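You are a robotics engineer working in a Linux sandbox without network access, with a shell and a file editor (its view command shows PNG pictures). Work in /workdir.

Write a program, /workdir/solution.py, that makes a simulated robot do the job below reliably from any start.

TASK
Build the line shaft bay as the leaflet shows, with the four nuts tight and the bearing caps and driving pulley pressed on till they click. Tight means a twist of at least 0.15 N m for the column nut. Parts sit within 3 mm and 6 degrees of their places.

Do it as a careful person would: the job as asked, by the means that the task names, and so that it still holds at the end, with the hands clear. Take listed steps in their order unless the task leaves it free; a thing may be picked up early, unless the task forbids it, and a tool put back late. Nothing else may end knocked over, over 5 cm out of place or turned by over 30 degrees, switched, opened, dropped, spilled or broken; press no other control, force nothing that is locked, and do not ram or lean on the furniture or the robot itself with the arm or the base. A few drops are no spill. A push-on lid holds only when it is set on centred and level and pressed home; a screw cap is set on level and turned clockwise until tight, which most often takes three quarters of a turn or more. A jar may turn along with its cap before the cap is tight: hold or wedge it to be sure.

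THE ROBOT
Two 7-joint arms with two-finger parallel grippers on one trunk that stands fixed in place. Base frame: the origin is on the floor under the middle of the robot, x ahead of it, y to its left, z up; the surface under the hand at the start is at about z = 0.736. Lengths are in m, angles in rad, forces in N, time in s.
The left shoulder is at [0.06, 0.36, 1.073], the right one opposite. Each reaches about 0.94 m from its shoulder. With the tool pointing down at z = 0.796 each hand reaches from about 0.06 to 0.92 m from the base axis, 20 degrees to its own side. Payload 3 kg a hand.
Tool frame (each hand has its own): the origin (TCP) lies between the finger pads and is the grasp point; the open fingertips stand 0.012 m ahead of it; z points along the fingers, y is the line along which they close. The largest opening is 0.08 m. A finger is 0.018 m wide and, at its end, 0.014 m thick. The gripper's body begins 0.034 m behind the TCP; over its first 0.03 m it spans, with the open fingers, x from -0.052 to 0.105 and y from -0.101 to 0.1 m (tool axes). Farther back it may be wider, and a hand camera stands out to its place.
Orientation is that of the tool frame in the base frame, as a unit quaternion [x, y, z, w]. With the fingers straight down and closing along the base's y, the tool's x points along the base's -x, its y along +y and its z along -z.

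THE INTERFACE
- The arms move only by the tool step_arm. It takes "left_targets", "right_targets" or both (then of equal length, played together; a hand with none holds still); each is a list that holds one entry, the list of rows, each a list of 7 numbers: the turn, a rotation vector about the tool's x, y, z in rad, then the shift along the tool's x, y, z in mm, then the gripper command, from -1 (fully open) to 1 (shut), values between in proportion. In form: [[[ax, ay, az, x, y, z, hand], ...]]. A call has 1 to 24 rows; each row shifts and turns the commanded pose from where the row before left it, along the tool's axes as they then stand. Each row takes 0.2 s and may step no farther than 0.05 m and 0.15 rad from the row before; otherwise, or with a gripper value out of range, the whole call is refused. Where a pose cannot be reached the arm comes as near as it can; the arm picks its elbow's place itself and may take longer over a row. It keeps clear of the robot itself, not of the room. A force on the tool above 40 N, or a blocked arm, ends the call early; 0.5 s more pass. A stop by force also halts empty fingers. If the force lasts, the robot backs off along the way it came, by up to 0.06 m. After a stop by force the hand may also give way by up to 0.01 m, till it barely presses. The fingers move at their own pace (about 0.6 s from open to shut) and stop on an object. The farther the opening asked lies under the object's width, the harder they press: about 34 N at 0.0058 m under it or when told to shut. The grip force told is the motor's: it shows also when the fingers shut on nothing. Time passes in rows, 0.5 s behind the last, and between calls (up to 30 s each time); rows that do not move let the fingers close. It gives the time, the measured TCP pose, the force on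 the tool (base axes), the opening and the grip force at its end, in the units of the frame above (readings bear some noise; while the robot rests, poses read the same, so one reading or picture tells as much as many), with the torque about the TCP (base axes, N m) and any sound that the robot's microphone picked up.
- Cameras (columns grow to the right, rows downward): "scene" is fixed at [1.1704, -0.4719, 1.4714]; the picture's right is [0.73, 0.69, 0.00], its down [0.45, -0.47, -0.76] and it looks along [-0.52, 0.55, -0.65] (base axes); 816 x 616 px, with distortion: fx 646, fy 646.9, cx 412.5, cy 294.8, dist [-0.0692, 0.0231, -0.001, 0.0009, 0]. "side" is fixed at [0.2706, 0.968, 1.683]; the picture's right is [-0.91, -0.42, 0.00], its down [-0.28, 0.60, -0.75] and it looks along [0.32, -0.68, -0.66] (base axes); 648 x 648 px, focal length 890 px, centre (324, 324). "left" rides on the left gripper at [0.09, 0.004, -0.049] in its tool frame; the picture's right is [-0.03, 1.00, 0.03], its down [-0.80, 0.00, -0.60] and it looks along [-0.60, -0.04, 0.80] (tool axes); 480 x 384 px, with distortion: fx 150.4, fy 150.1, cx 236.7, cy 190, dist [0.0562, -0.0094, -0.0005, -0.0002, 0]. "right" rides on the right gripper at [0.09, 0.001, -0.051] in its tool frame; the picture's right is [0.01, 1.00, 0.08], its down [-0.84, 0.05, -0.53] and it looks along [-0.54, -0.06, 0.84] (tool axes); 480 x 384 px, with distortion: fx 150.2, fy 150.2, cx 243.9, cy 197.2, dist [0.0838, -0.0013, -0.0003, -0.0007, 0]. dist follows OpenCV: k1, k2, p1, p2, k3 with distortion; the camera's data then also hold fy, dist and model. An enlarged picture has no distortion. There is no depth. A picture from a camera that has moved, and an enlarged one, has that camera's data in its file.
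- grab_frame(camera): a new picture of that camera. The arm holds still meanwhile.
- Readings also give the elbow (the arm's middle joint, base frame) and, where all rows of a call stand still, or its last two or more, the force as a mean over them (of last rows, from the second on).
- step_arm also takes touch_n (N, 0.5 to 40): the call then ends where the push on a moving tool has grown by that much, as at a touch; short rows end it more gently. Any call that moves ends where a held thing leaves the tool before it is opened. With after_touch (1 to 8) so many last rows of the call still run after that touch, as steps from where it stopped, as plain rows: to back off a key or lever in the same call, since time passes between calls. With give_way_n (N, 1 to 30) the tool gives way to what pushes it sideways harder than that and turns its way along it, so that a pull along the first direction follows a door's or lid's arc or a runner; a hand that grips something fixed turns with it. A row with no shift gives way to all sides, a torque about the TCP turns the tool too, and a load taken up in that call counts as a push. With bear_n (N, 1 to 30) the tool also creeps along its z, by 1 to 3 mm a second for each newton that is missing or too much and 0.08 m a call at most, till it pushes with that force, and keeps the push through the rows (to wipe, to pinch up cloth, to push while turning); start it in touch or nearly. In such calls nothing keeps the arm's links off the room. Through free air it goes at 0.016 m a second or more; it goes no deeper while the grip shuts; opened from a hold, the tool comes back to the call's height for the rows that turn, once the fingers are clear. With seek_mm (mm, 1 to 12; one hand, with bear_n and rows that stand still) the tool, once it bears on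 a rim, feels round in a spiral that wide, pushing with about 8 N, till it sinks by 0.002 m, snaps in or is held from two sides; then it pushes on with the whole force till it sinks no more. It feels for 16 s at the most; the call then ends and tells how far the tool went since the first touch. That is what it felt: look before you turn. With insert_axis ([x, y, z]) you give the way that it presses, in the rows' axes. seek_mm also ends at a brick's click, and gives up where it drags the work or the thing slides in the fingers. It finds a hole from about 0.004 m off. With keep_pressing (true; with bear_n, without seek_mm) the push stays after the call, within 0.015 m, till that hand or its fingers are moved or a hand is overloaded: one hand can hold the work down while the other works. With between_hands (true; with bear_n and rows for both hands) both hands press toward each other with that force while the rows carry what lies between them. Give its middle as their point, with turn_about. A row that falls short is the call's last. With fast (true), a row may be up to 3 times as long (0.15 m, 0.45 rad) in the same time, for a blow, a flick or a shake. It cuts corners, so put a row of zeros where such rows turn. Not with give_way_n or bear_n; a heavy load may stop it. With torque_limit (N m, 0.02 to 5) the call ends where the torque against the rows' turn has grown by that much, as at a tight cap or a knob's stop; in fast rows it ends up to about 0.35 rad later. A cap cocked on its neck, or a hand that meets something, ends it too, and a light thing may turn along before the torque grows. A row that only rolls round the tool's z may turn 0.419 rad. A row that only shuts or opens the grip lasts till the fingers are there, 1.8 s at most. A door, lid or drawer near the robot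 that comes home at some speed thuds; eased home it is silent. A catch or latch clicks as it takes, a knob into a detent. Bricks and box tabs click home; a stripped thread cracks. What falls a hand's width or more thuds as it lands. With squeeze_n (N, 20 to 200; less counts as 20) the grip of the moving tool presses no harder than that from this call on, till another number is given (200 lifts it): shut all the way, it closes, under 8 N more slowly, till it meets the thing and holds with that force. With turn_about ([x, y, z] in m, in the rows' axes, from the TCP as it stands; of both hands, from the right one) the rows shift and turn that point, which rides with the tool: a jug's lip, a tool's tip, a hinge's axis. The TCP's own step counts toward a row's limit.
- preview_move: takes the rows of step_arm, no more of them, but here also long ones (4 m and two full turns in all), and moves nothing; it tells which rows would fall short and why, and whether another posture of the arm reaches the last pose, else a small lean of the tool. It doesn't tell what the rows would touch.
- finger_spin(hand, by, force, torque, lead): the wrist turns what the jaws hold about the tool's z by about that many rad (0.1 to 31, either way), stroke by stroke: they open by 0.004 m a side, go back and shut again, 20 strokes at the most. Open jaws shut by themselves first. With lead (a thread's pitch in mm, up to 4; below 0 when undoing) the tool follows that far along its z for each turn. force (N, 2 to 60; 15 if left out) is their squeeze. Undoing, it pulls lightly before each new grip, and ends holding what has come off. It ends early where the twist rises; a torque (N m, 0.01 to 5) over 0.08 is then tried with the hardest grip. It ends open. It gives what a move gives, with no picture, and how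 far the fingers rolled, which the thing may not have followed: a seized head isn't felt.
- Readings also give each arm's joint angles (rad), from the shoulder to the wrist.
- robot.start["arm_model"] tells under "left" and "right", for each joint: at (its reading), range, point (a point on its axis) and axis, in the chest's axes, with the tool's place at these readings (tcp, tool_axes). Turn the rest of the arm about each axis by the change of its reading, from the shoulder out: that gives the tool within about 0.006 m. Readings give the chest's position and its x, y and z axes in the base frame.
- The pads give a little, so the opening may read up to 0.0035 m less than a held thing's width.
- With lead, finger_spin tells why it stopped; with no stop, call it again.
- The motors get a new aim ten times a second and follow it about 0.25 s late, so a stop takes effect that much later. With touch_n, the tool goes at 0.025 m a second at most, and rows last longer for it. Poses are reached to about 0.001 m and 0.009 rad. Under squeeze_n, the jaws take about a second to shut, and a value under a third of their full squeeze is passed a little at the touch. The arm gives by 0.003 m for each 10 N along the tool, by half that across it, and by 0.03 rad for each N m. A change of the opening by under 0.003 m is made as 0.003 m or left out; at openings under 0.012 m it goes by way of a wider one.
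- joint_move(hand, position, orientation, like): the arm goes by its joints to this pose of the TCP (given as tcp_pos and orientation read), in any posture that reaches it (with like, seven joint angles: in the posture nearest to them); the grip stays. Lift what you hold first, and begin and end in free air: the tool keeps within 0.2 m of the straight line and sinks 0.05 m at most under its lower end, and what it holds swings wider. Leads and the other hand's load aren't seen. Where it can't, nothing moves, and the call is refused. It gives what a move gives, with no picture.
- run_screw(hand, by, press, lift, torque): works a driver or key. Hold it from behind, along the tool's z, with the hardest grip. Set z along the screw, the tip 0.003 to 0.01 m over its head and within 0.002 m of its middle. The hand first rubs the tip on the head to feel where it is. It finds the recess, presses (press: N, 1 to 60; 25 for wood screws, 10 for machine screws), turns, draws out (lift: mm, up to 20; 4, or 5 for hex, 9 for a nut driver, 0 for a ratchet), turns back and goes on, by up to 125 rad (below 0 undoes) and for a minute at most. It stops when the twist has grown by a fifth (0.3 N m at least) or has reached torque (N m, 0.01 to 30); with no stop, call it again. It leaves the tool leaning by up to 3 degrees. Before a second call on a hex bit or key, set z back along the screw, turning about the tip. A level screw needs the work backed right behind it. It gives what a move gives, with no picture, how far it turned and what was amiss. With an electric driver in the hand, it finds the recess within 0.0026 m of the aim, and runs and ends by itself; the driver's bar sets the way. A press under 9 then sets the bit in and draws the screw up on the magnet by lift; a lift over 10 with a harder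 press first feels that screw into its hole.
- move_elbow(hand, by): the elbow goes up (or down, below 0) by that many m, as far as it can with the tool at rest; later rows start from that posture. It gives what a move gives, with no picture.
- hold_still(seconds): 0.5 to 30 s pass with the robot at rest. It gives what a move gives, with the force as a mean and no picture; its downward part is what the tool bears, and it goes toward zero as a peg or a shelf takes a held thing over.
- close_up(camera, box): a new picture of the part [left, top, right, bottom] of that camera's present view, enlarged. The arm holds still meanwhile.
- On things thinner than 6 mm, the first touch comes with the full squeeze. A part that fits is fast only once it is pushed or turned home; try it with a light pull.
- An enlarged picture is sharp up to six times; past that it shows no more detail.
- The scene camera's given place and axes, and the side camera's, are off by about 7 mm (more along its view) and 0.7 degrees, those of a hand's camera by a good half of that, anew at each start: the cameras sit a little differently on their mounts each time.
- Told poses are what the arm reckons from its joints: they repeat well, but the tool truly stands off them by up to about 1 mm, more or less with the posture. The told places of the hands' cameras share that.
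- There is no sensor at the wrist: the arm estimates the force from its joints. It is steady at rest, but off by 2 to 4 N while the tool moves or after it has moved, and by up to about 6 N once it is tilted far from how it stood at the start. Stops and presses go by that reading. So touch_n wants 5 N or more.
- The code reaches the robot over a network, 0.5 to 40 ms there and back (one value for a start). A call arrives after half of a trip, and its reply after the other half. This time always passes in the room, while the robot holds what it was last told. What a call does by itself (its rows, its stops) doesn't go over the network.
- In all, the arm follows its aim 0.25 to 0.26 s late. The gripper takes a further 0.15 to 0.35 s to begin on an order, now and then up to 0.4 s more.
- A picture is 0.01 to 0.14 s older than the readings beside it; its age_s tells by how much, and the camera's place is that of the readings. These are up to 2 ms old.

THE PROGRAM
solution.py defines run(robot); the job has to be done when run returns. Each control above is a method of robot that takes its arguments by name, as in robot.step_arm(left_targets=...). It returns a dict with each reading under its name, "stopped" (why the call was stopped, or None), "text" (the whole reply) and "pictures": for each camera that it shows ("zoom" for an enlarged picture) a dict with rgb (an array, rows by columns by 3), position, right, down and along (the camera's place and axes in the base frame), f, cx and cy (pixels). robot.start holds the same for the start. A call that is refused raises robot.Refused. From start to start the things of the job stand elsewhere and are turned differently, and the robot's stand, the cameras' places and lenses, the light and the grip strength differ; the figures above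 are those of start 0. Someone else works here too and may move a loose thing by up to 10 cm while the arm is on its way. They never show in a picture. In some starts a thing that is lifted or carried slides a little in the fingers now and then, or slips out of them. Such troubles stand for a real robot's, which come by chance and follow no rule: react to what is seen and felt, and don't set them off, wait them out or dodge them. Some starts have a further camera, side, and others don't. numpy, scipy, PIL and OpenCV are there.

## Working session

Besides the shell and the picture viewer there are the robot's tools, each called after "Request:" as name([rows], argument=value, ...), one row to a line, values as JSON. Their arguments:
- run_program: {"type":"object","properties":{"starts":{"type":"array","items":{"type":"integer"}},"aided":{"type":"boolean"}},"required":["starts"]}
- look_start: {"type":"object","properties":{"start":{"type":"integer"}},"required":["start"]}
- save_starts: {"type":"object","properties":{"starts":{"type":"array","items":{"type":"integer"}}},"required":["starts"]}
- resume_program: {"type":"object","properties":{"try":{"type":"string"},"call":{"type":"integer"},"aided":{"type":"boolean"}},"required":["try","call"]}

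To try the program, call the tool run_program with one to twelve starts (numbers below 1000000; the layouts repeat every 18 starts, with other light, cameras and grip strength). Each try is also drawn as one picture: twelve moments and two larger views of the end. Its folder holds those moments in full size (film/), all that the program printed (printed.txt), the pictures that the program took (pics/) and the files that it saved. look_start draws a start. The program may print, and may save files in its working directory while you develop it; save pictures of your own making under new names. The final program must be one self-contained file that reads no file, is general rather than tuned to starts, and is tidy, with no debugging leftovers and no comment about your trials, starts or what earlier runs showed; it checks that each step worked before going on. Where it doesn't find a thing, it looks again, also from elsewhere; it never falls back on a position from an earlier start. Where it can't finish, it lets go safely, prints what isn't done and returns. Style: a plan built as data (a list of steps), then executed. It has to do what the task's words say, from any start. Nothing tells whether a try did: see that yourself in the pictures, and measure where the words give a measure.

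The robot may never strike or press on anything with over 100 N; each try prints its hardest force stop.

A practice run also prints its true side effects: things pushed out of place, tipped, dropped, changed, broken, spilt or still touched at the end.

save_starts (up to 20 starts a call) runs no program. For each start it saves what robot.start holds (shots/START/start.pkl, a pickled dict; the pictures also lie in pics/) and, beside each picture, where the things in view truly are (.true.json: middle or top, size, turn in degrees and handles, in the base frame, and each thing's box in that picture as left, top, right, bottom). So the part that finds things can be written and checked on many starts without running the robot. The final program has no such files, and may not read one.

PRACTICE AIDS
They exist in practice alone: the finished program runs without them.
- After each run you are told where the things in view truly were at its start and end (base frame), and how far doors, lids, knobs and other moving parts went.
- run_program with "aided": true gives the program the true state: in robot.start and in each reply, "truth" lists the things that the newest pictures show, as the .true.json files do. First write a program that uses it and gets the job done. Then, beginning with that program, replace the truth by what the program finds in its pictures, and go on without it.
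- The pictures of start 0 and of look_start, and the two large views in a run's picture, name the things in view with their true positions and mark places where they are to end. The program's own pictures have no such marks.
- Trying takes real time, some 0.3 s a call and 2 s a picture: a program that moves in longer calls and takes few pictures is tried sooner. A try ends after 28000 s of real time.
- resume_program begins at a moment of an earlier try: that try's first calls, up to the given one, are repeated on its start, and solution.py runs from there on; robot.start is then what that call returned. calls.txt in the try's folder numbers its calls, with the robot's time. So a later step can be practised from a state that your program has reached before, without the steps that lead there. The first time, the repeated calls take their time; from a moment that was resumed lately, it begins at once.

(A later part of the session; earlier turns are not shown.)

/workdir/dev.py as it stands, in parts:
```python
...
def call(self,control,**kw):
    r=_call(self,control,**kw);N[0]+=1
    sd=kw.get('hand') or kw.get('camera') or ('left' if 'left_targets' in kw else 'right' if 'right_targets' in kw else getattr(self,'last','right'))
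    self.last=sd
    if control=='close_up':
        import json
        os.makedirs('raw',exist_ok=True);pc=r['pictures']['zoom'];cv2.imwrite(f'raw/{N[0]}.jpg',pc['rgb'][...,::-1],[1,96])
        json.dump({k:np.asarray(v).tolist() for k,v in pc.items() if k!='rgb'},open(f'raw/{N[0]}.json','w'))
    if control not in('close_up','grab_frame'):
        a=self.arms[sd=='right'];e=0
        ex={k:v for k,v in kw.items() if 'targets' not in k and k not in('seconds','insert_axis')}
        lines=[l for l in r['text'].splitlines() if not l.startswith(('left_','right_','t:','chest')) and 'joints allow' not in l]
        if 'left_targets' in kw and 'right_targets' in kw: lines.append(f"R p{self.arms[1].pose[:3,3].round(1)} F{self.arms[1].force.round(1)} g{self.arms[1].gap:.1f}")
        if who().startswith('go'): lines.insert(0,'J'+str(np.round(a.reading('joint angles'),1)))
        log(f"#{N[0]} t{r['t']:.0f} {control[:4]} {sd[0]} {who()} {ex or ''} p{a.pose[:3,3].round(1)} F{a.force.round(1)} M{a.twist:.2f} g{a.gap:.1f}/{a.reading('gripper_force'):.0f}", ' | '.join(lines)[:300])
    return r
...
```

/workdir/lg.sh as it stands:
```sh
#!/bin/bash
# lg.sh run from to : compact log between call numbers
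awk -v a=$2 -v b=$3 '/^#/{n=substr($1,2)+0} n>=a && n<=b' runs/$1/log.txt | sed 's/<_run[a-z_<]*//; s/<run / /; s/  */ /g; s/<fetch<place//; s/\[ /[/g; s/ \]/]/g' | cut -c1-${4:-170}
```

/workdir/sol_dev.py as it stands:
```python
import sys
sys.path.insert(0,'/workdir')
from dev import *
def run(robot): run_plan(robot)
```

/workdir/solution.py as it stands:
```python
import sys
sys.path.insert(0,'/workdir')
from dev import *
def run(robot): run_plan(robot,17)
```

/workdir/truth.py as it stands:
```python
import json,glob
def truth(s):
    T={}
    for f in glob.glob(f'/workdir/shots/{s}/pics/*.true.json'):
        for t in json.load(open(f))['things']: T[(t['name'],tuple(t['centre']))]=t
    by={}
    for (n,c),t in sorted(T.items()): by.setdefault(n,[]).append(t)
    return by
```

```bash
cd /workdir && ./lg.sh 031_start15 900 1100 190 | grep -v hold | cut -c1-190
```

```text
#903 t1244 step l go<rest<travel p[619.2 561.3 1053.1] F[-1.8 1.6 1.3] M-0.20 g39.7/0 J[0.7 0.3 -1.1 1.9 0.3 1.1 -0.6] | stops so far: 1, the hardest at 40 N
#904 t1245 step l go<rest<travel p[619.5 558.8 1053.5] F[-1.9 2.4 1.7] M-0.14 g39.7/0 J[0.7 0.3 -1.1 1.9 0.3 1.1 -0.6] | stops so far: 1, the hardest at 40 N
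#905 t1248 join l straighten<rest<travel {'hand': 'left', 'position': [0.6195, 0.5588, 1.0535], 'orientation': [0.003, 1.0, 0.003, 0.003], 'like': [0.48, -0.068, 0.119, 2.269, 0.009, 0.939, 
#906 t1250 step r go<travel<take p[527.3 -357.2 963.2] F[1. -1.5 -0.1] M0.02 g0.0/29 J[-0.1 -0.1 0.1 2.5 0. 0.8 -0.9] | stops so far: 1, the hardest at 40 N
#907 t1251 step r go<travel<take p[526.8 -356.3 858.2] F[0.4 -1.6 -0.4] M0.12 g0.0/29 J[-0.1 0.2 0.1 2.5 -0. 0.5 -0.9] | stops so far: 1, the hardest at 40 N
#908 t1252 step r take<take<fetch p[527.1 -356.6 858.] F[1.2 -1.9 -1.5] M0.15 g74.2/0 stops so far: 1, the hardest at 40 N
 fit1 @910 sight<take<take PULLEY met 0.71 len 222 x [0.37 -0.04 -0.29 0. 0. 0.24]
 fit2 @910 sight<take<take PULLEY met 0.72 len 222 x [0.37 -0.04 -0.29 0. 0. -2.72]
 fit3 @910 sight<take<take PULLEY met 0.72 len 222 x [0.37 0.95 -0.28 0. 0. 3.2]
#911 t1254 step r take<take<fetch p[528.3 -354.5 813.3] F[0.6 -1.7 -1.2] M0.12 g74.2/0 stops so far: 1, the hardest at 40 N
 fit4 @913 sight<take<take PULLEY met 0.65 len 443 x [-0.94 -1.24 0.63 0. 0. 0.24]
#914 t1257 step r arrive<take<take p[528.5 -353.3 778.1] F[0.8 -1.8 0.8] M0.07 g74.2/0 stops so far: 1, the hardest at 40 N
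#915 t1258 step r arrive<take<take p[528.3 -354.9 778.] F[-0.3 -1.6 -1.5] M0.12 g74.2/0 stops so far: 1, the hardest at 40 N
#916 t1259 step r grasp<take<take p[528.2 -355. 777.9] F[-0.6 -1.5 -1.4] M0.07 g50.9/37 stops so far: 1, the hardest at 40 N
#917 t1260 step r grasp<take<take p[528.6 -354.7 803.4] F[1.1 -2.4 -2.9] M0.10 g50.9/37 stops so far: 1, the hardest at 40 N
 fit5 @919 sight_held<grasp<take PULLEY met 0.87 len 204 x [-0.18 -0.28 -0.26 0.01 0.39 0.12]
#920 t1263 step r go<travel<sight_end p[527.9 -354.8 984.6] F[0.7 -1.9 -1.7] M0.07 g50.9/38 J[-0.1 -0.1 0.1 2.4 0. 0.8 -0.9] | stops so far: 1, the hardest at 40 N
#921 t1265 step r go<travel<sight_end p[671.7 -251.6 985.9] F[0.6 -2.7 -1.2] M0.04 g50.9/37 J[0. 0.3 0.2 1.9 -0.1 0.9 -1.] | stops so far: 1, the hardest at 40 N
#924 t1268 step r sight_end<slide_on<press_on p[604.2 -234.4 940.8] F[0.8 -1.9 -0.9] M0.17 g50.9/37 stops so far: 1, the hardest at 40 N
 fit6 @926 locate<sight_end<slide_on SHAFT met 0.76 len 182 x [1.4 -0.56 -0.45 0. 0. 0.]
 fit7 @926 locate<sight_end<slide_on SHAFT met 0.75 len 182 x [0.77 -2.44 -0.46 0. 0. 0.]
 fit8 @926 locate<sight_end<slide_on SHAFT met 0.45 len 169 x [1.38 -0.49 -0.46 0. 0. 0.]
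 fit9 @926 locate<sight_end<slide_on SHAFT met 0.39 len 154 x [1.72 0.65 -0.38 0. 0. 0.]
 fit10 @926 locate<sight_end<slide_on SHAFT met 0.75 len 182 x [2.02 1.3 -0.43 0. 0. 0.]
 fit11 @926 locate<sight_end<slide_on SHAFT met 0.75 len 182 x [2.65 3.17 -0.41 0. 0. 0.]
#927 t1274 step l go<travel<sight_end p[754.6 -4.3 1055.4] F[-1.4 1.3 -0.9] M-0.13 g39.7/0 J[0.2 0.8 0.5 1.1 -0.4 1.2 -1.3] | stops so far: 1, the hardest at 40 N
#928 t1276 step l go<travel<sight_end p[754.9 -5. 988.6] F[-1.6 1.4 1.] M-0.08 g39.7/0 J[0.2 0.8 0.4 1.2 -0.4 1. -1.2] | stops so far: 1, the hardest at 40 N
#931 t1278 step l sight_end<touch_end<back_shaft p[690.4 21.9 944.7] F[-1.7 1.7 -0.9] M-0.20 g39.7/0 stops so far: 1, the hardest at 40 N
 fit12 @933 locate<sight_end<touch_end SHAFT met 0.76 len 118 x [2.09 -0.99 0.16 0. 0. 0.]
 fit13 @933 locate<sight_end<touch_end SHAFT met 0.76 len 118 x [1.46 -2.83 0.18 0. 0. 0.]
 fit14 @933 locate<sight_end<touch_end SHAFT met 0.74 len 118 x [0.83 -4.66 0.19 0. 0. 0.]
 fit15 @933 locate<sight_end<touch_end SHAFT met 0.23 len 142 x [1.56 -0.57 -0.38 0. 0. 0.]
 fit16 @933 locate<sight_end<touch_end SHAFT met 0.76 len 118 x [2.73 0.85 0.13 0. 0. 0.]
 fit17 @933 locate<sight_end<touch_end SHAFT met 0.24 len 106 x [1.02 -1.34 -0.42 0. 0. 0.]
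#934 t1283 step l touch_end<back_shaft<slide_on p[750.8 -21.4 909.4] F[-1.3 0.9 0.8] M-0.23 g0.0/29 stops so far: 1, the hardest at 40 N
#935 t1284 step l arrive<touch_end<back_shaft p[750. -28.5 909.7] F[-1.5 2.8 -0.6] M-0.15 g0.0/29 stops so far: 1, the hardest at 40 N
#936 t1284 step l arrive<touch_end<back_shaft p[748.9 -29.9 909.6] F[-1.6 2.5 0.4] M-0.13 g0.0/29 stops so far: 1, the hardest at 40 N
#937 t1285 step l arrive<touch_end<back_shaft p[749. -28.8 909.8] F[-1.6 -0.7 0.2] M0.01 g0.0/29 stops so far: 1, the hardest at 40 N
 fit18 @938 sight_held<slide_on<press_on PULLEY met 0.88 len 204 x [-0.01 0.09 0.14 -0.01 0.1 -0.01]
#939 t1287 step r slide_on<press_on p[673.1 -253.1 904.6] F[-0.1 -2.2 -1.5] M0.16 g50.9/37 stops so far: 1, the hardest at 40 N
#940 t1288 step r arrive<slide_on<press_on p[674.8 -248.7 904.4] F[1.2 -2.8 -3.] M0.08 g50.9/37 stops so far: 1, the hardest at 40 N
#941 t1290 step r slide_on<press_on {'touch_n': 7} p[681.7 -228.4 904.8] F[0.4 -2.1 -1.9] M0.00 g50.9/37 stops so far: 1, the hardest at 40 N
#942 t1291 step l squeeze<slide_on<press_on p[749.2 -29.1 909.9] F[-0.9 0.9 -0.2] M-0.05 g0.0/29 stops so far: 1, the hardest at 40 N | R p[681.7 -228.5 904.8] F[0.8 -2.1 -2.5] g50.9
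#943 t1291 step l squeeze<slide_on<press_on p[748.7 -28.8 909.9] F[0.3 3.2 0.5] M-0.16 g0.0/29 stops so far: 1, the hardest at 40 N | R p[682.6 -228.5 904.7] F[-1.3 -4.2 -1.8] g50.9
#944 t1292 step l squeeze<slide_on<press_on p[748.9 -28.8 909.9] F[1.3 4.4 0.3] M-0.15 g0.0/29 stops so far: 1, the hardest at 40 N | R p[682.4 -228.3 904.7] F[-0.4 -4.8 -2.] g50.9
#945 t1293 step l squeeze<slide_on<press_on p[748.9 -28.7 909.9] F[1.8 5.9 0.9] M-0.15 g0.0/29 stops so far: 1, the hardest at 40 N | R p[682.8 -228.3 904.6] F[-1.9 -6.2 -0.5] g50.9
#946 t1294 step l squeeze<slide_on<press_on p[749. -28.6 909.8] F[2.8 6.6 -0.4] M-0.20 g0.0/29 stops so far: 1, the hardest at 40 N | R p[682.9 -228.2 904.6] F[-2.2 -7.4 -0.1] g50.9
#947 t1294 step l squeeze<slide_on<press_on p[749.4 -28.5 909.8] F[2.8 8. -0.7] M-0.22 g0.0/29 stops so far: 1, the hardest at 40 N | R p[682.9 -228. 904.6] F[-2.8 -9.4 0.2] g50.9
#948 t1295 step l squeeze<slide_on<press_on p[749.4 -28.5 909.8] F[3.5 9.6 -0.7] M-0.22 g0.0/29 stops so far: 1, the hardest at 40 N | R p[682.8 -227.8 904.9] F[-3.1 -11.4 0.7] g50.9
#949 t1296 step l squeeze<slide_on<press_on p[749.5 -28.5 909.8] F[2.4 11.6 -0.5] M-0.23 g0.0/29 stops so far: 1, the hardest at 40 N | R p[682.9 -227.8 904.9] F[-5.5 -11.8 -0.4] g50.9
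#950 t1296 step l squeeze<slide_on<press_on p[748.6 -28.8 909.7] F[0.1 2.9 -0.1] M-0.20 g0.0/29 stops so far: 1, the hardest at 40 N | R p[682.1 -228.3 904.9] F[0.8 -2.8 -1.] g50.9
#951 t1297 step l squeeze<slide_on<press_on p[748.2 -29. 909.6] F[-0.3 1.3 -0.8] M-0.17 g0.0/29 stops so far: 1, the hardest at 40 N | R p[682.1 -228.9 904.7] F[0.8 -0.9 -1.3] g50.9
#952 t1299 step r release<slide_on<press_on p[682.1 -229. 904.8] F[0.7 -1. -1.1] M0.10 g58.9/0 stops so far: 1, the hardest at 40 N
#953 t1300 step r release<slide_on<press_on p[682.2 -229.7 950.5] F[1.7 -1. -2.1] M-0.01 g58.9/0 stops so far: 1, the hardest at 40 N
#954 t1301 step r go<travel<sight_end p[681.7 -229. 984.9] F[0.4 -2. -0.3] M0.07 g58.9/0 J[0. 0.3 0.2 1.8 -0.1 1. -1.] | stops so far: 1, the hardest at 40 N
#955 t1302 step r go<travel<sight_end p[665.9 -271.7 987.] F[0.6 0.4 -1.2] M0.13 g58.9/0 J[-0.2 0.2 0.3 2. 0.4 0.8 -1.4] | stops so far: 1, the hardest at 40 N
#958 t1305 step r sight_end<touch_end<push_home p[597.3 -254.8 940.9] F[1.2 -0.9 -1.8] M0.25 g58.9/0 stops so far: 1, the hardest at 40 N
 fit19 @960 locate<sight_end<touch_end PULLEY met 0.85 len 404 x [0.93 -0.08 -0.7 0. 0. 0.]
 fit20 @960 locate<sight_end<touch_end PULLEY met 0.85 len 404 x [0.29 -1.97 -0.7 0. 0. 0.]
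 fit21 @960 locate<sight_end<touch_end PULLEY met 0.45 len 398 x [1.7 2.28 -0.71 0. 0. 0.]
 fit22 @960 locate<sight_end<touch_end PULLEY met 0.45 len 398 x [1.07 0.43 -0.73 0. 0. 0.]
 fit23 @960 locate<sight_end<touch_end PULLEY met 0.85 len 404 x [1.57 1.8 -0.69 0. 0. 0.]
 fit24 @960 locate<sight_end<touch_end PULLEY met 0.85 len 404 x [2.21 3.69 -0.69 0. 0. 0.]
#961 t1310 step r touch_end<push_home<press_on p[671.7 -257.4 904.9] F[-0.3 -1.2 -2.5] M0.05 g12.3/0 stops so far: 1, the hardest at 40 N
#962 t1311 step r arrive<touch_end<push_home p[673.8 -250.1 905.2] F[1.7 -1.2 -1.9] M0.24 g12.3/0 stops so far: 1, the hardest at 40 N
#963 t1312 step l squeeze<push_home<press_on p[749.2 -28.7 910.3] F[0.4 1.8 -0.5] M-0.27 g0.0/29 stops so far: 1, the hardest at 40 N | R p[673.8 -248.6 905.5] F[1. -1.7 -2.1] g12.3
#964 t1313 step l squeeze<push_home<press_on p[748.3 -29.6 910.2] F[0.3 2.5 -1.4] M-0.34 g0.0/29 stops so far: 1, the hardest at 40 N | R p[673.8 -248.7 905.4] F[0.8 -1.4 -2.4] g12.3
#965 t1314 step l squeeze<push_home<press_on p[748.7 -29.9 910.2] F[0.1 4.3 -1.4] M-0.41 g0.0/29 stops so far: 1, the hardest at 40 N | R p[674.4 -248.1 905.5] F[0. -4. -2.3] g12.3
#966 t1314 step l squeeze<push_home<press_on p[748.2 -29.8 909.8] F[-0.6 5.8 -1.6] M-0.39 g0.0/29 stops so far: 1, the hardest at 40 N | R p[674.2 -248. 905.5] F[-0.6 -4.8 -2.6] g12.3
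#967 t1315 step l squeeze<push_home<press_on p[748.4 -29.8 909.8] F[-0.5 7.4 -0.8] M-0.40 g0.0/28 stops so far: 1, the hardest at 40 N | R p[674.6 -248. 905.3] F[-1.7 -6.7 -2.1] g12.3
#968 t1316 step l squeeze<push_home<press_on p[748.6 -29.8 909.8] F[0.3 8. -0.6] M-0.34 g0.0/28 stops so far: 1, the hardest at 40 N | R p[675. -248.1 905.] F[-1.7 -8. -3.] g12.3
#969 t1316 step l squeeze<push_home<press_on p[749.1 -30.1 909.6] F[0.3 9.8 -0.9] M-0.31 g0.0/28 stops so far: 1, the hardest at 40 N | R p[675.1 -248. 905.3] F[-2.2 -10.2 -3.4] g12.3
#970 t1317 step l squeeze<push_home<press_on p[749.2 -29.9 909.6] F[0.9 11.3 -0.8] M-0.30 g0.0/29 stops so far: 1, the hardest at 40 N | R p[675.2 -247.7 905.] F[-2.3 -11. -3.2] g12.3
#971 t1318 step l squeeze<push_home<press_on p[749.2 -29.9 909.6] F[1. 11.6 -0.8] M-0.30 g0.0/29 stops so far: 1, the hardest at 40 N | R p[675.2 -247.7 905.] F[-2.1 -10.7 -3.3] g12.3
#972 t1319 step l squeeze<push_home<press_on p[749.2 -29.9 909.6] F[-0.2 13.7 -0.5] M-0.32 g0.0/29 stops so far: 1, the hardest at 40 N | R p[675.1 -247.6 904.7] F[-2.9 -12.8 -2.9] g12.3
#973 t1319 step l squeeze<push_home<press_on p[749.2 -29.8 909.6] F[1.3 14.8 -0.4] M-0.29 g0.0/29 stops so far: 1, the hardest at 40 N | R p[675.8 -247.6 904.9] F[-4.9 -13.9 -3.] g12.3
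#974 t1320 step l squeeze<push_home<press_on p[749.3 -29.8 909.6] F[0.4 16.5 -0.6] M-0.30 g0.0/29 stops so far: 1, the hardest at 40 N | R p[676.2 -247.7 905.] F[-5.3 -15.4 -2.8] g12.3
#975 t1321 step l squeeze<push_home<press_on p[749.3 -29.7 909.6] F[1.7 17.8 -0.4] M-0.30 g0.0/29 stops so far: 1, the hardest at 40 N | R p[676.1 -247.4 904.9] F[-4.9 -17.3 -2.3] g12.3
#976 t1322 step l squeeze<push_home<press_on p[749.3 -29.2 909.7] F[1.7 18.4 -0.3] M-0.29 g0.0/29 stops so far: 1, the hardest at 40 N | R p[676.2 -247.2 904.7] F[-5.7 -18.6 -1.6] g12.5
#977 t1322 step l squeeze<push_home<press_on p[749.4 -29. 909.7] F[0.9 20.4 0.1] M-0.30 g0.0/29 stops so far: 1, the hardest at 40 N | R p[676.4 -247.2 905.] F[-5.4 -20. -2.8] g12.3
#978 t1323 step l squeeze<push_home<press_on p[749.4 -29.1 909.7] F[2. 21.4 0.] M-0.29 g0.0/29 stops so far: 1, the hardest at 40 N | R p[676.4 -247.3 905.] F[-5.7 -20.2 -2.7] g12.3
#979 t1324 step l squeeze<push_home<press_on p[749.5 -29. 909.8] F[1.5 23.9 0.2] M-0.31 g0.0/28 stops so far: 1, the hardest at 40 N | R p[676.4 -247.1 904.8] F[-7.3 -22.7 -2.1] g12.5
#980 t1325 step l squeeze<push_home<press_on p[749.5 -29. 909.8] F[2.7 25.2 0.3] M-0.31 g0.0/29 stops so far: 1, the hardest at 40 N | R p[677. -247.1 905.1] F[-8. -25.3 -0.6] g12.3
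#981 t1326 step l squeeze<push_home<press_on p[750. -28.5 910.] F[3.3 25.7 0.5] M-0.32 g0.0/29 stops so far: 1, the hardest at 40 N | R p[678. -246.3 904.9] F[-7.9 -24.9 -0.4] g9.4
#982 t1327 step l squeeze<push_home<press_on p[750. -28.7 909.9] F[3.5 28. 0.5] M-0.33 g0.0/29 stops so far: 1, the hardest at 40 N | R p[678. -246.4 904.9] F[-8.1 -27. -1.6] g10.4
#983 t1328 step l squeeze<push_home<press_on p[750.1 -28.6 910.] F[3.5 28.7 0.6] M-0.33 g0.0/29 stops so far: 1, the hardest at 40 N | R p[678. -246.3 904.9] F[-8.5 -28.2 0.] g10.4
#984 t1329 step l squeeze<push_home<press_on p[750.3 -28.6 910.] F[2.8 30.6 1.1] M-0.34 g0.0/29 stops so far: 1, the hardest at 40 N | R p[678.3 -246.4 904.9] F[-10.4 -29.6 -1.5] g10.4
#985 t1330 step l squeeze<push_home<press_on p[750.3 -28.5 910.1] F[4. 31.8 1.] M-0.33 g0.0/29 stops so far: 1, the hardest at 40 N | R p[678.5 -246.3 904.8] F[-11.2 -31.2 0.] g10.4
#986 t1330 step l squeeze<push_home<press_on p[750.5 -28.2 910.1] F[4.2 32.7 1.1] M-0.33 g0.0/28 stops so far: 1, the hardest at 40 N | R p[678.6 -246.1 905.1] F[-11.2 -32.5 -1.4] g10.4
#987 t1331 step l squeeze<push_home<press_on p[749.2 -29.2 909.9] F[2.6 6.3 -2.9] M-0.22 g0.0/29 stops so far: 1, the hardest at 40 N | R p[675.1 -247.4 904.9] F[0.4 -6.9 -3.] g12.6
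#988 t1332 step l squeeze<push_home<press_on p[748.1 -29. 909.2] F[0.3 2.6 -3.] M-0.22 g0.0/29 stops so far: 1, the hardest at 40 N | R p[674.1 -247.5 905.1] F[0.7 -2. -2.3] g12.5
#989 t1333 step l push_home<press_on p[750. -24.1 910.] F[-1.9 0.7 -0.4] M-0.10 g0.0/28 stops so far: 1, the hardest at 40 N | R p[672.5 -252.5 905.3] F[1.2 0.6 -2.1] g12.5
 TAKE pulley 0 right w52 cost6 [681. -228. 906.] yaw71 tilt0 roll-59 bend[46. 0.] slack172 -> [596. -332. 774.] yaw0 tilt0 roll3 bend[22. 0.] slack261
#990 t1335 step l go<rest<travel p[750.1 -23.9 1053.] F[-0.8 2. -1.4] M-0.12 g0.0/29 J[0.2 0.8 0.5 1. -0.4 1.2 -1.2] | stops so far: 1, the hardest at 40 N
#991 t1339 step l go<rest<travel p[621. 559.8 1054.2] F[-1.4 -0.3 -0.2] M-0.18 g0.0/29 J[-0.4 0.2 0. 1.9 0. 1.1 -0.3] | stops so far: 1, the hardest at 40 N
#992 t1340 step l go<rest<travel p[620.5 560.1 1054.] F[-1.6 1.8 -2.5] M-0.25 g0.0/28 J[-0.4 0.2 0. 1.9 -0. 1.1 -0.3] | stops so far: 1, the hardest at 40 N
#993 t1341 step r go<travel<take p[672.3 -253.4 985.8] F[0.2 -0.1 -2.6] M0.05 g12.5/0 J[-0.1 0.3 0.3 2. 0.4 0.8 -1.4] | stops so far: 1, the hardest at 40 N
#994 t1342 step r go<travel<take p[681.1 -227.4 985.7] F[0.6 -2.2 0.] M0.14 g12.5/0 J[0.1 0.3 0.2 1.8 -0.1 1. -1.] | stops so far: 1, the hardest at 40 N
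#995 t1344 step r take<take<turn_round p[681. -227.5 985.8] F[0.6 -2.7 -0.2] M0.15 g74.2/0 stops so far: 1, the hardest at 40 N
 fit25 @997 sight<take<take PULLEY met 0.82 len 222 x [0.19 0.66 -0.5 0. 0. -0.27]
 fit26 @997 sight<take<take PULLEY met 0.82 len 222 x [0.19 0.66 -0.5 0. 0. 2.7]
 fit27 @997 sight<take<take PULLEY met 0.82 len 222 x [0.19 0.66 -0.5 0. 0. -3.23]
#998 t1346 step r take<take<turn_round p[680.2 -228. 940.5] F[1.3 -1.8 -1.5] M0.05 g74.2/0 stops so far: 1, the hardest at 40 N
 fit28 @1000 sight<take<take PULLEY met 0.85 len 443 x [0.09 -0.08 0.28 0. 0. 0.15]
#1001 t1348 step r arrive<take<take p[681.1 -227.3 905.4] F[1.1 -2. -0.4] M0.13 g74.2/0 stops so far: 1, the hardest at 40 N
#1002 t1350 step r grasp<take<take p[681.2 -227.3 905.5] F[1.4 -1.8 -0.7] M0.12 g50.6/37 stops so far: 1, the hardest at 40 N
#1003 t1351 step r grasp<take<take p[673.3 -251.3 905.1] F[0.1 -1.4 -2.4] M-0.03 g50.6/37 stops so far: 1, the hardest at 40 N
 fit29 @1005 sight_held<grasp<take PULLEY met 0.89 len 203 x [-0.59 0.31 0.22 -0.03 0.31 0.05]
#1006 t1353 step r go<travel<lower p[673. -251.6 949.8] F[1.4 -1.3 -2.3] M-0.02 g50.6/37 J[0. 0.4 0.2 1.9 -0.1 0.9 -1.] | stops so far: 1, the hardest at 40 N
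#1007 t1356 step r go<travel<lower p[596.1 -331.6 950.6] F[1.3 -0.1 -2.3] M0.06 g50.6/37 J[0.1 0.1 -0. 2.2 0. 0.8 0.] | stops so far: 1, the hardest at 40 N
#1008 t1357 step r go<travel<lower p[596.2 -332.2 799.1] F[-0.4 -1.1 -2.3] M0.04 g50.6/37 J[0.1 0.5 -0. 2.3 0. 0.4 0.] | stops so far: 1, the hardest at 40 N
 fit30 @1010 sight_held<lower<turn_round PULLEY met 0.93 len 202 x [-0.22 -0.33 0.36 0.04 0.03 -0.07]
#1011 t1359 step r lower<turn_round<press_on p[596.3 -332.5 779.8] F[-0.9 0.1 -1.3] M0.03 g50.6/38 stops so far: 1, the hardest at 40 N
#1012 t1361 step r lower<turn_round<press_on {'touch_n': 6} p[596.8 -331.9 773.5] F[-0.2 -1.7 -1.2] M0.12 g50.6/36 stops so far: 1, the hardest at 40 N
#1013 t1362 step r turn_round<press_on p[596.2 -331.9 772.5] F[0.5 -1.9 -1.6] M0.17 g55.5/0 stops so far: 1, the hardest at 40 N
#1014 t1366 step r turn_round<press_on p[595.9 -331.9 774.] F[0.3 -1.9 -1.] M0.02 g80.0/0 stops so far: 1, the hardest at 40 N
#1015 t1368 step r grasp<turn_round<press_on p[595.9 -331.8 774.] F[0.6 -2.4 -1.3] M0.07 g50.9/37 stops so far: 1, the hardest at 40 N
#1016 t1369 step r grasp<turn_round<press_on p[595.6 -331.6 799.2] F[1. -1.8 -3.5] M0.09 g50.9/37 stops so far: 1, the hardest at 40 N
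 fit31 @1018 sight_held<grasp<turn_round PULLEY met 0.88 len 203 x [-0.07 0.1 0.62 -0.01 0.06 -0.17]
#1019 t1372 step r go<travel<sight_end p[595.7 -331.2 985.8] F[0.4 -0.2 -2.9] M-0.02 g50.9/37 J[-0.9 0.1 1. 2.2 -0.1 0.9 -3.] | stops so far: 1, the hardest at 40 N
#1020 t1375 step r go<travel<sight_end p[673.4 -252. 986.4] F[2. -1.5 -2.2] M0.01 g50.9/37 J[-0.4 0.4 0.6 1.9 -0.3 1. -0.9] | stops so far: 1, the hardest at 40 N
#1023 t1378 step r sight_end<slide_on<press_on p[604.3 -233.5 941.1] F[0.7 -1.9 -1.9] M0.10 g50.9/37 stops so far: 1, the hardest at 40 N
 fit32 @1025 locate<sight_end<slide_on SHAFT met 0.74 len 177 x [0.07 -0.28 -0.57 0. 0. 0.]
 fit33 @1025 locate<sight_end<slide_on SHAFT met 0.75 len 177 x [-0.56 -2.16 -0.59 0. 0. 0.]
 fit34 @1025 locate<sight_end<slide_on SHAFT met 0.45 len 155 x [0.15 0.03 -0.62 0. 0. 0.]
 fit35 @1025 locate<sight_end<slide_on SHAFT met 0.39 len 141 x [0.36 0.82 -0.51 0. 0. 0.]
 fit36 @1025 locate<sight_end<slide_on SHAFT met 0.75 len 177 x [0.7 1.59 -0.56 0. 0. 0.]
 fit37 @1025 locate<sight_end<slide_on SHAFT met 0.74 len 177 x [1.33 3.46 -0.54 0. 0. 0.]
#1026 t1384 step l go<travel<sight_end p[752.9 -4.4 1053.4] F[-0.9 0. -2.1] M-0.13 g0.0/28 J[0.2 0.8 0.5 1.1 -0.4 1.2 -1.3] | stops so far: 1, the hardest at 40 N
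#1027 t1384 step l go<travel<sight_end p[754.9 -5. 990.3] F[-1. -0.6 0.4] M-0.04 g0.0/28 J[0.2 0.8 0.5 1.2 -0.4 1. -1.2] | stops so far: 1, the hardest at 40 N
#1030 t1387 step l sight_end<touch_end<back_shaft p[690.3 22. 944.4] F[-3.7 0.8 -0.7] M-0.16 g0.0/29 stops so far: 1, the hardest at 40 N
 fit38 @1032 locate<sight_end<touch_end SHAFT met 0.70 len 153 x [2.08 -1.03 0.24 0. 0. 0.]
 fit39 @1032 locate<sight_end<touch_end SHAFT met 0.68 len 153 x [1.44 -2.84 0.28 0. 0. 0.]
 fit40 @1032 locate<sight_end<touch_end SHAFT met 0.68 len 153 x [0.75 -4.44 0.44 0. 0. 0.]
 fit41 @1032 locate<sight_end<touch_end SHAFT met 0.45 len 162 x [0.63 -3.76 0.84 0. 0. 0.]
 fit42 @1032 locate<sight_end<touch_end SHAFT met 0.70 len 153 x [2.72 0.81 0.2 0. 0. 0.]
 fit43 @1032 locate<sight_end<touch_end SHAFT met 0.70 len 152 x [3.24 2.67 0.11 0. 0. 0.]
#1033 t1391 step l touch_end<back_shaft<slide_on p[750.9 -20.8 910.4] F[-2.4 1.3 -0.7] M-0.32 g0.0/28 stops so far: 1, the hardest at 40 N
#1034 t1392 step l arrive<touch_end<back_shaft p[749. -28.2 909.1] F[-1.9 0.8 -0.6] M-0.03 g0.0/29 stops so far: 1, the hardest at 40 N
 fit44 @1035 sight_held<slide_on<press_on PULLEY met 0.91 len 203 x [0.17 -0.18 0.48 0.02 0.12 -0.11]
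#1036 t1394 step r slide_on<press_on p[672.5 -252.3 905.7] F[-0.9 -1.6 -1.2] M0.04 g50.9/37 stops so far: 1, the hardest at 40 N
#1037 t1394 step r arrive<slide_on<press_on p[674. -248.1 906.7] F[0.1 -1.9 -2.6] M0.09 g50.9/37 stops so far: 1, the hardest at 40 N
#1038 t1396 step r slide_on<press_on {'touch_n': 7} p[681.4 -227.9 905.8] F[-2.2 -5.2 -0.9] M0.09 g50.9/37 stops so far: 1, the hardest at 40 N
#1039 t1397 step l squeeze<slide_on<press_on p[749.1 -28.4 909.2] F[-0.1 3.5 -0.2] M-0.14 g0.0/28 stops so far: 1, the hardest at 40 N | R p[681.3 -227.9 905.8] F[-1.5 -5.8 -0.4] g50.9
#1040 t1398 step l squeeze<slide_on<press_on p[749.2 -28.2 909.2] F[0.4 5.4 0.] M-0.06 g0.0/28 stops so far: 1, the hardest at 40 N | R p[681.8 -227.8 905.7] F[-3.6 -7.8 -0.6] g50.9
#1041 t1399 step l squeeze<slide_on<press_on p[749.6 -28.4 909.2] F[0.7 6.2 0.1] M-0.13 g0.0/29 stops so far: 1, the hardest at 40 N | R p[681.8 -227.9 905.7] F[-3.7 -8.1 -0.6] g50.9
#1042 t1400 step l squeeze<slide_on<press_on p[749.6 -28.3 909.3] F[1.2 8.6 0.2] M-0.14 g0.0/29 stops so far: 1, the hardest at 40 N | R p[682.2 -227.6 905.6] F[-4.1 -10. 0.2] g50.9
#1043 t1400 step l squeeze<slide_on<press_on p[749.7 -28.2 909.3] F[1.4 9. 0.2] M-0.14 g0.0/28 stops so far: 1, the hardest at 40 N | R p[682.4 -227.5 905.6] F[-5.1 -11.3 0.4] g50.9
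#1044 t1401 step l squeeze<slide_on<press_on p[749.6 -28.3 909.3] F[2.5 10.3 0.] M-0.13 g0.0/29 stops so far: 1, the hardest at 40 N | R p[682.4 -227.6 905.6] F[-4.9 -11.8 0.6] g50.9
#1045 t1402 step l squeeze<slide_on<press_on p[749.7 -28.3 909.3] F[2. 12.7 0.4] M-0.14 g0.0/29 stops so far: 1, the hardest at 40 N | R p[682.4 -227.5 905.6] F[-6. -14.2 0.9] g50.9
#1046 t1402 step l squeeze<slide_on<press_on p[748.8 -28.3 909.2] F[-1.1 1.5 -1.1] M-0.13 g0.0/29 stops so far: 1, the hardest at 40 N | R p[681.4 -227.9 906.] F[-0.5 -4.2 -1.6] g50.9
#1047 t1403 step l squeeze<slide_on<press_on p[749.7 -27.4 909.2] F[0.5 0. -0.9] M-0.11 g0.0/29 stops so far: 1, the hardest at 40 N | R p[680.8 -228.1 906.] F[2. -1.9 -1.8] g50.9
#1048 t1405 step r release<slide_on<press_on p[680.5 -228.9 905.9] F[0.2 -1. -1.] M0.05 g58.9/0 stops so far: 1, the hardest at 40 N
#1049 t1406 step r release<slide_on<press_on p[680.6 -228.8 950.8] F[1.2 -1.2 -2.4] M0.05 g58.9/0 stops so far: 1, the hardest at 40 N
#1050 t1407 step r go<travel<sight_end p[679.9 -228.6 986.1] F[-0.4 -0.9 -1.7] M-0.05 g58.9/0 J[-0.4 0.4 0.6 1.8 -0.3 1. -0.9] | stops so far: 1, the hardest at 40 N
#1051 t1408 step r go<travel<sight_end p[666.3 -272.5 985.6] F[0.5 0.1 -1.8] M-0.05 g58.9/0 J[-0.7 0.3 0.8 2.1 0.1 0.7 -1.3] | stops so far: 1, the hardest at 40 N
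#1054 t1411 step r sight_end<touch_end<push_home p[597.4 -254.7 941.1] F[0.9 -0.8 -1.4] M0.17 g58.9/0 stops so far: 1, the hardest at 40 N
 fit45 @1056 locate<sight_end<touch_end PULLEY met 0.85 len 403 x [-0.34 -0.28 -0.84 0. 0. 0.]
 fit46 @1056 locate<sight_end<touch_end PULLEY met 0.85 len 403 x [-0.98 -2.17 -0.84 0. 0. 0.]
 fit47 @1056 locate<sight_end<touch_end PULLEY met 0.41 len 398 x [0.45 2.1 -0.86 0. 0. 0.]
 fit48 @1056 locate<sight_end<touch_end PULLEY met 0.41 len 398 x [-0.18 0.23 -0.88 0. 0. 0.]
 fit49 @1056 locate<sight_end<touch_end PULLEY met 0.85 len 403 x [0.3 1.6 -0.83 0. 0. 0.]
 fit50 @1056 locate<sight_end<touch_end PULLEY met 0.85 len 403 x [0.94 3.49 -0.83 0. 0. 0.]
#1057 t1416 step r touch_end<push_home<press_on p[670.5 -256.5 905.4] F[0.6 0.9 -1.] M0.12 g12.2/0 stops so far: 1, the hardest at 40 N
#1058 t1416 step r arrive<touch_end<push_home p[672.2 -249.9 905.2] F[0.1 -1. -1.9] M0.18 g12.2/0 stops so far: 1, the hardest at 40 N
#1059 t1417 step l squeeze<push_home<press_on p[749.5 -28.4 909.1] F[-0.5 1.1 -2.3] M-0.19 g0.0/29 stops so far: 1, the hardest at 40 N | R p[672.8 -248.7 905.2] F[0.5 -1.7 -1.5] g12.2
#1060 t1418 step l squeeze<push_home<press_on p[749.6 -28.3 909.] F[-0.6 1.2 -2.2] M-0.19 g0.0/28 stops so far: 1, the hardest at 40 N | R p[672.9 -248. 905.4] F[0.1 -2.9 -2.9] g12.2
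#1061 t1418 step l squeeze<push_home<press_on p[749. -28.7 908.9] F[0.5 3.3 -1.7] M-0.10 g0.0/28 stops so far: 1, the hardest at 40 N | R p[672.9 -248.1 905.5] F[-0.2 -3.8 -2.8] g12.2
#1062 t1419 step l squeeze<push_home<press_on p[749.4 -28.8 909.4] F[0.5 6.2 0.2] M-0.11 g0.0/28 stops so far: 1, the hardest at 40 N | R p[673. -248. 905.6] F[-0.7 -5.2 -2.2] g12.2
#1063 t1420 step l squeeze<push_home<press_on p[749.5 -28.8 909.5] F[0.6 6.3 -0.5] M-0.10 g0.0/30 stops so far: 1, the hardest at 40 N | R p[673.4 -248. 905.6] F[-1.6 -5.9 -1.7] g12.2
#1064 t1421 step l squeeze<push_home<press_on p[749.4 -28.7 909.5] F[1.5 8. -0.2] M-0.10 g0.0/28 stops so far: 1, the hardest at 40 N | R p[673.6 -248. 905.5] F[-2. -7.4 -1.8] g12.2
#1065 t1422 step l squeeze<push_home<press_on p[749.7 -28.8 909.5] F[1.5 9.9 0.2] M-0.12 g0.0/28 stops so far: 1, the hardest at 40 N | R p[673.9 -248. 905.3] F[-2.6 -9.5 -2.] g12.2
#1066 t1422 step l squeeze<push_home<press_on p[749.8 -28.7 909.5] F[1.7 10.2 0.2] M-0.12 g0.0/29 stops so far: 1, the hardest at 40 N | R p[674.3 -247.6 905.1] F[-3.4 -10.5 -2.1] g12.2
#1067 t1423 step l squeeze<push_home<press_on p[749.7 -28.7 909.5] F[2.3 11.4 0.] M-0.12 g0.0/29 stops so far: 1, the hardest at 40 N | R p[674.3 -247.7 905.1] F[-3.4 -10.6 -2.1] g12.2
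#1068 t1424 step l squeeze<push_home<press_on p[750.1 -28.8 909.5] F[2.2 13.1 0.] M-0.13 g0.0/29 stops so far: 1, the hardest at 40 N | R p[674.4 -247.6 904.9] F[-4.2 -12.6 -2.1] g12.2
#1069 t1424 step l squeeze<push_home<press_on p[750.1 -28.9 909.5] F[1.8 14.8 0.3] M-0.15 g0.0/29 heard: snap | stops so far: 1, the hardest at 40 N | R p[675.3 -247. 904.9] F[-4.5 -14.3 -1.
#1070 t1425 step l squeeze<push_home<press_on p[749.2 -29.2 909.3] F[0.1 2.3 -0.7] M-0.15 g0.0/29 stops so far: 1, the hardest at 40 N | R p[673.2 -247.3 905.6] F[0.1 -2.8 -0.9] g12.2
#1071 t1426 step l squeeze<push_home<press_on p[748.9 -28.6 909.3] F[-1.7 2. -1.1] M-0.16 g0.0/29 stops so far: 1, the hardest at 40 N | R p[673.2 -248.2 905.5] F[1.1 -1.1 -1.] g12.2
#1072 t1427 step l push_home<press_on p[751. -22.6 909.2] F[-2.2 0.5 -1.] M-0.22 g0.0/29 stops so far: 1, the hardest at 40 N | R p[671.1 -253.4 905.8] F[1.6 0.4 -1.9] g12.2
#1073 t1428 step l let_go<withdraw p[751.1 -22.5 949.3] F[-0.7 -1.2 -1.6] M-0.15 g8.0/0 stops so far: 1, the hardest at 40 N
#1074 t1430 step r let_go<withdraw p[670.7 -253.4 945.7] F[0.5 0.1 -4.] M0.05 g20.2/0 stops so far: 1, the hardest at 40 N
#1075 t1431 step l go<rest<withdraw p[751.4 -22.1 1052.3] F[-1.6 1.1 -1.3] M-0.17 g8.0/0 J[0.3 0.8 0.4 1. -0.4 1.2 -1.2] | stops so far: 1, the hardest at 40 N
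#1076 t1435 step l go<rest<withdraw p[620. 559.6 1051.8] F[-1. -1.3 -0.2] M-0.27 g8.0/0 J[-0.4 0.2 0. 1.9 0. 1.1 -0.3] | stops so far: 1, the hardest at 40 N
#1077 t1437 step r go<rest<withdraw p[671.6 -252.2 1052.6] F[1.3 -0.2 -1.5] M0.12 g20.2/0 J[-0.7 0.2 0.8 2. 0.2 0.9 -1.2] | stops so far: 1, the hardest at 40 N
#1078 t1440 step r go<rest<withdraw p[620.1 -560.1 1055.] F[-0.9 -0.1 -3.] M0.05 g20.2/0 J[-0.8 0.2 0.5 1.9 -0.1 1.1 -0.3] | stops so far: 1, the hardest at 40 N
#1079 t1441 step r go<rest<withdraw p[619.7 -560.6 1053.1] F[-0.4 -1.2 -1.9] M-0.04 g20.2/0 J[-0.8 0.2 0.5 1.9 -0.1 1.1 -0.3] | stops so far: 1, the hardest at 40 N
END
```

View /workdir/runs/031_start15/film.png

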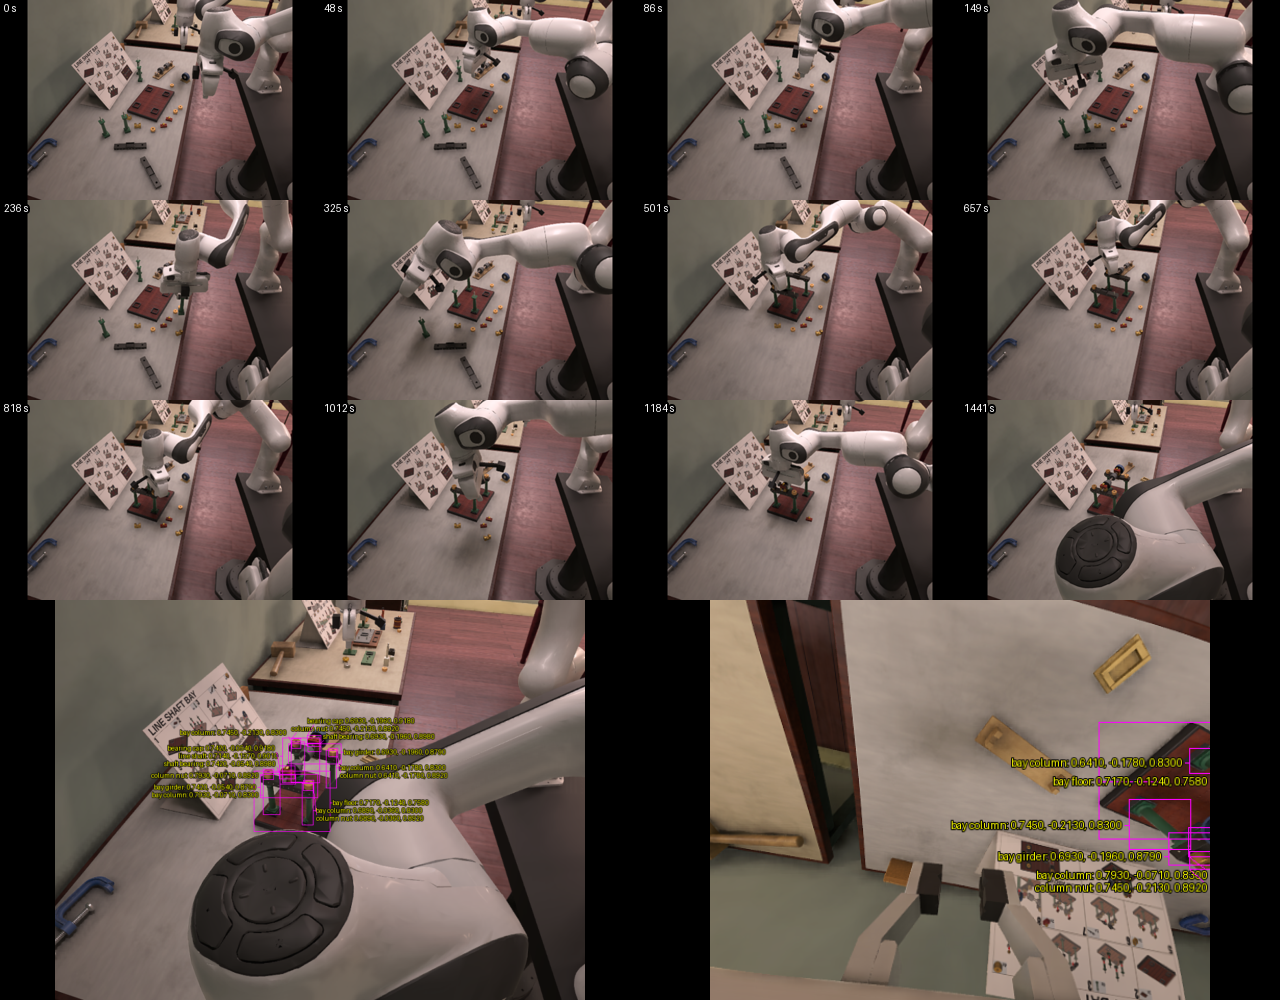

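```bash
cd /workdir && cp sol_dev.py solution.py && sed -i "s/and 'joints allow' not in l/and 'joints allow' not in l and 'stops so far' not in l/" dev.py
```

```text
(no output)
```

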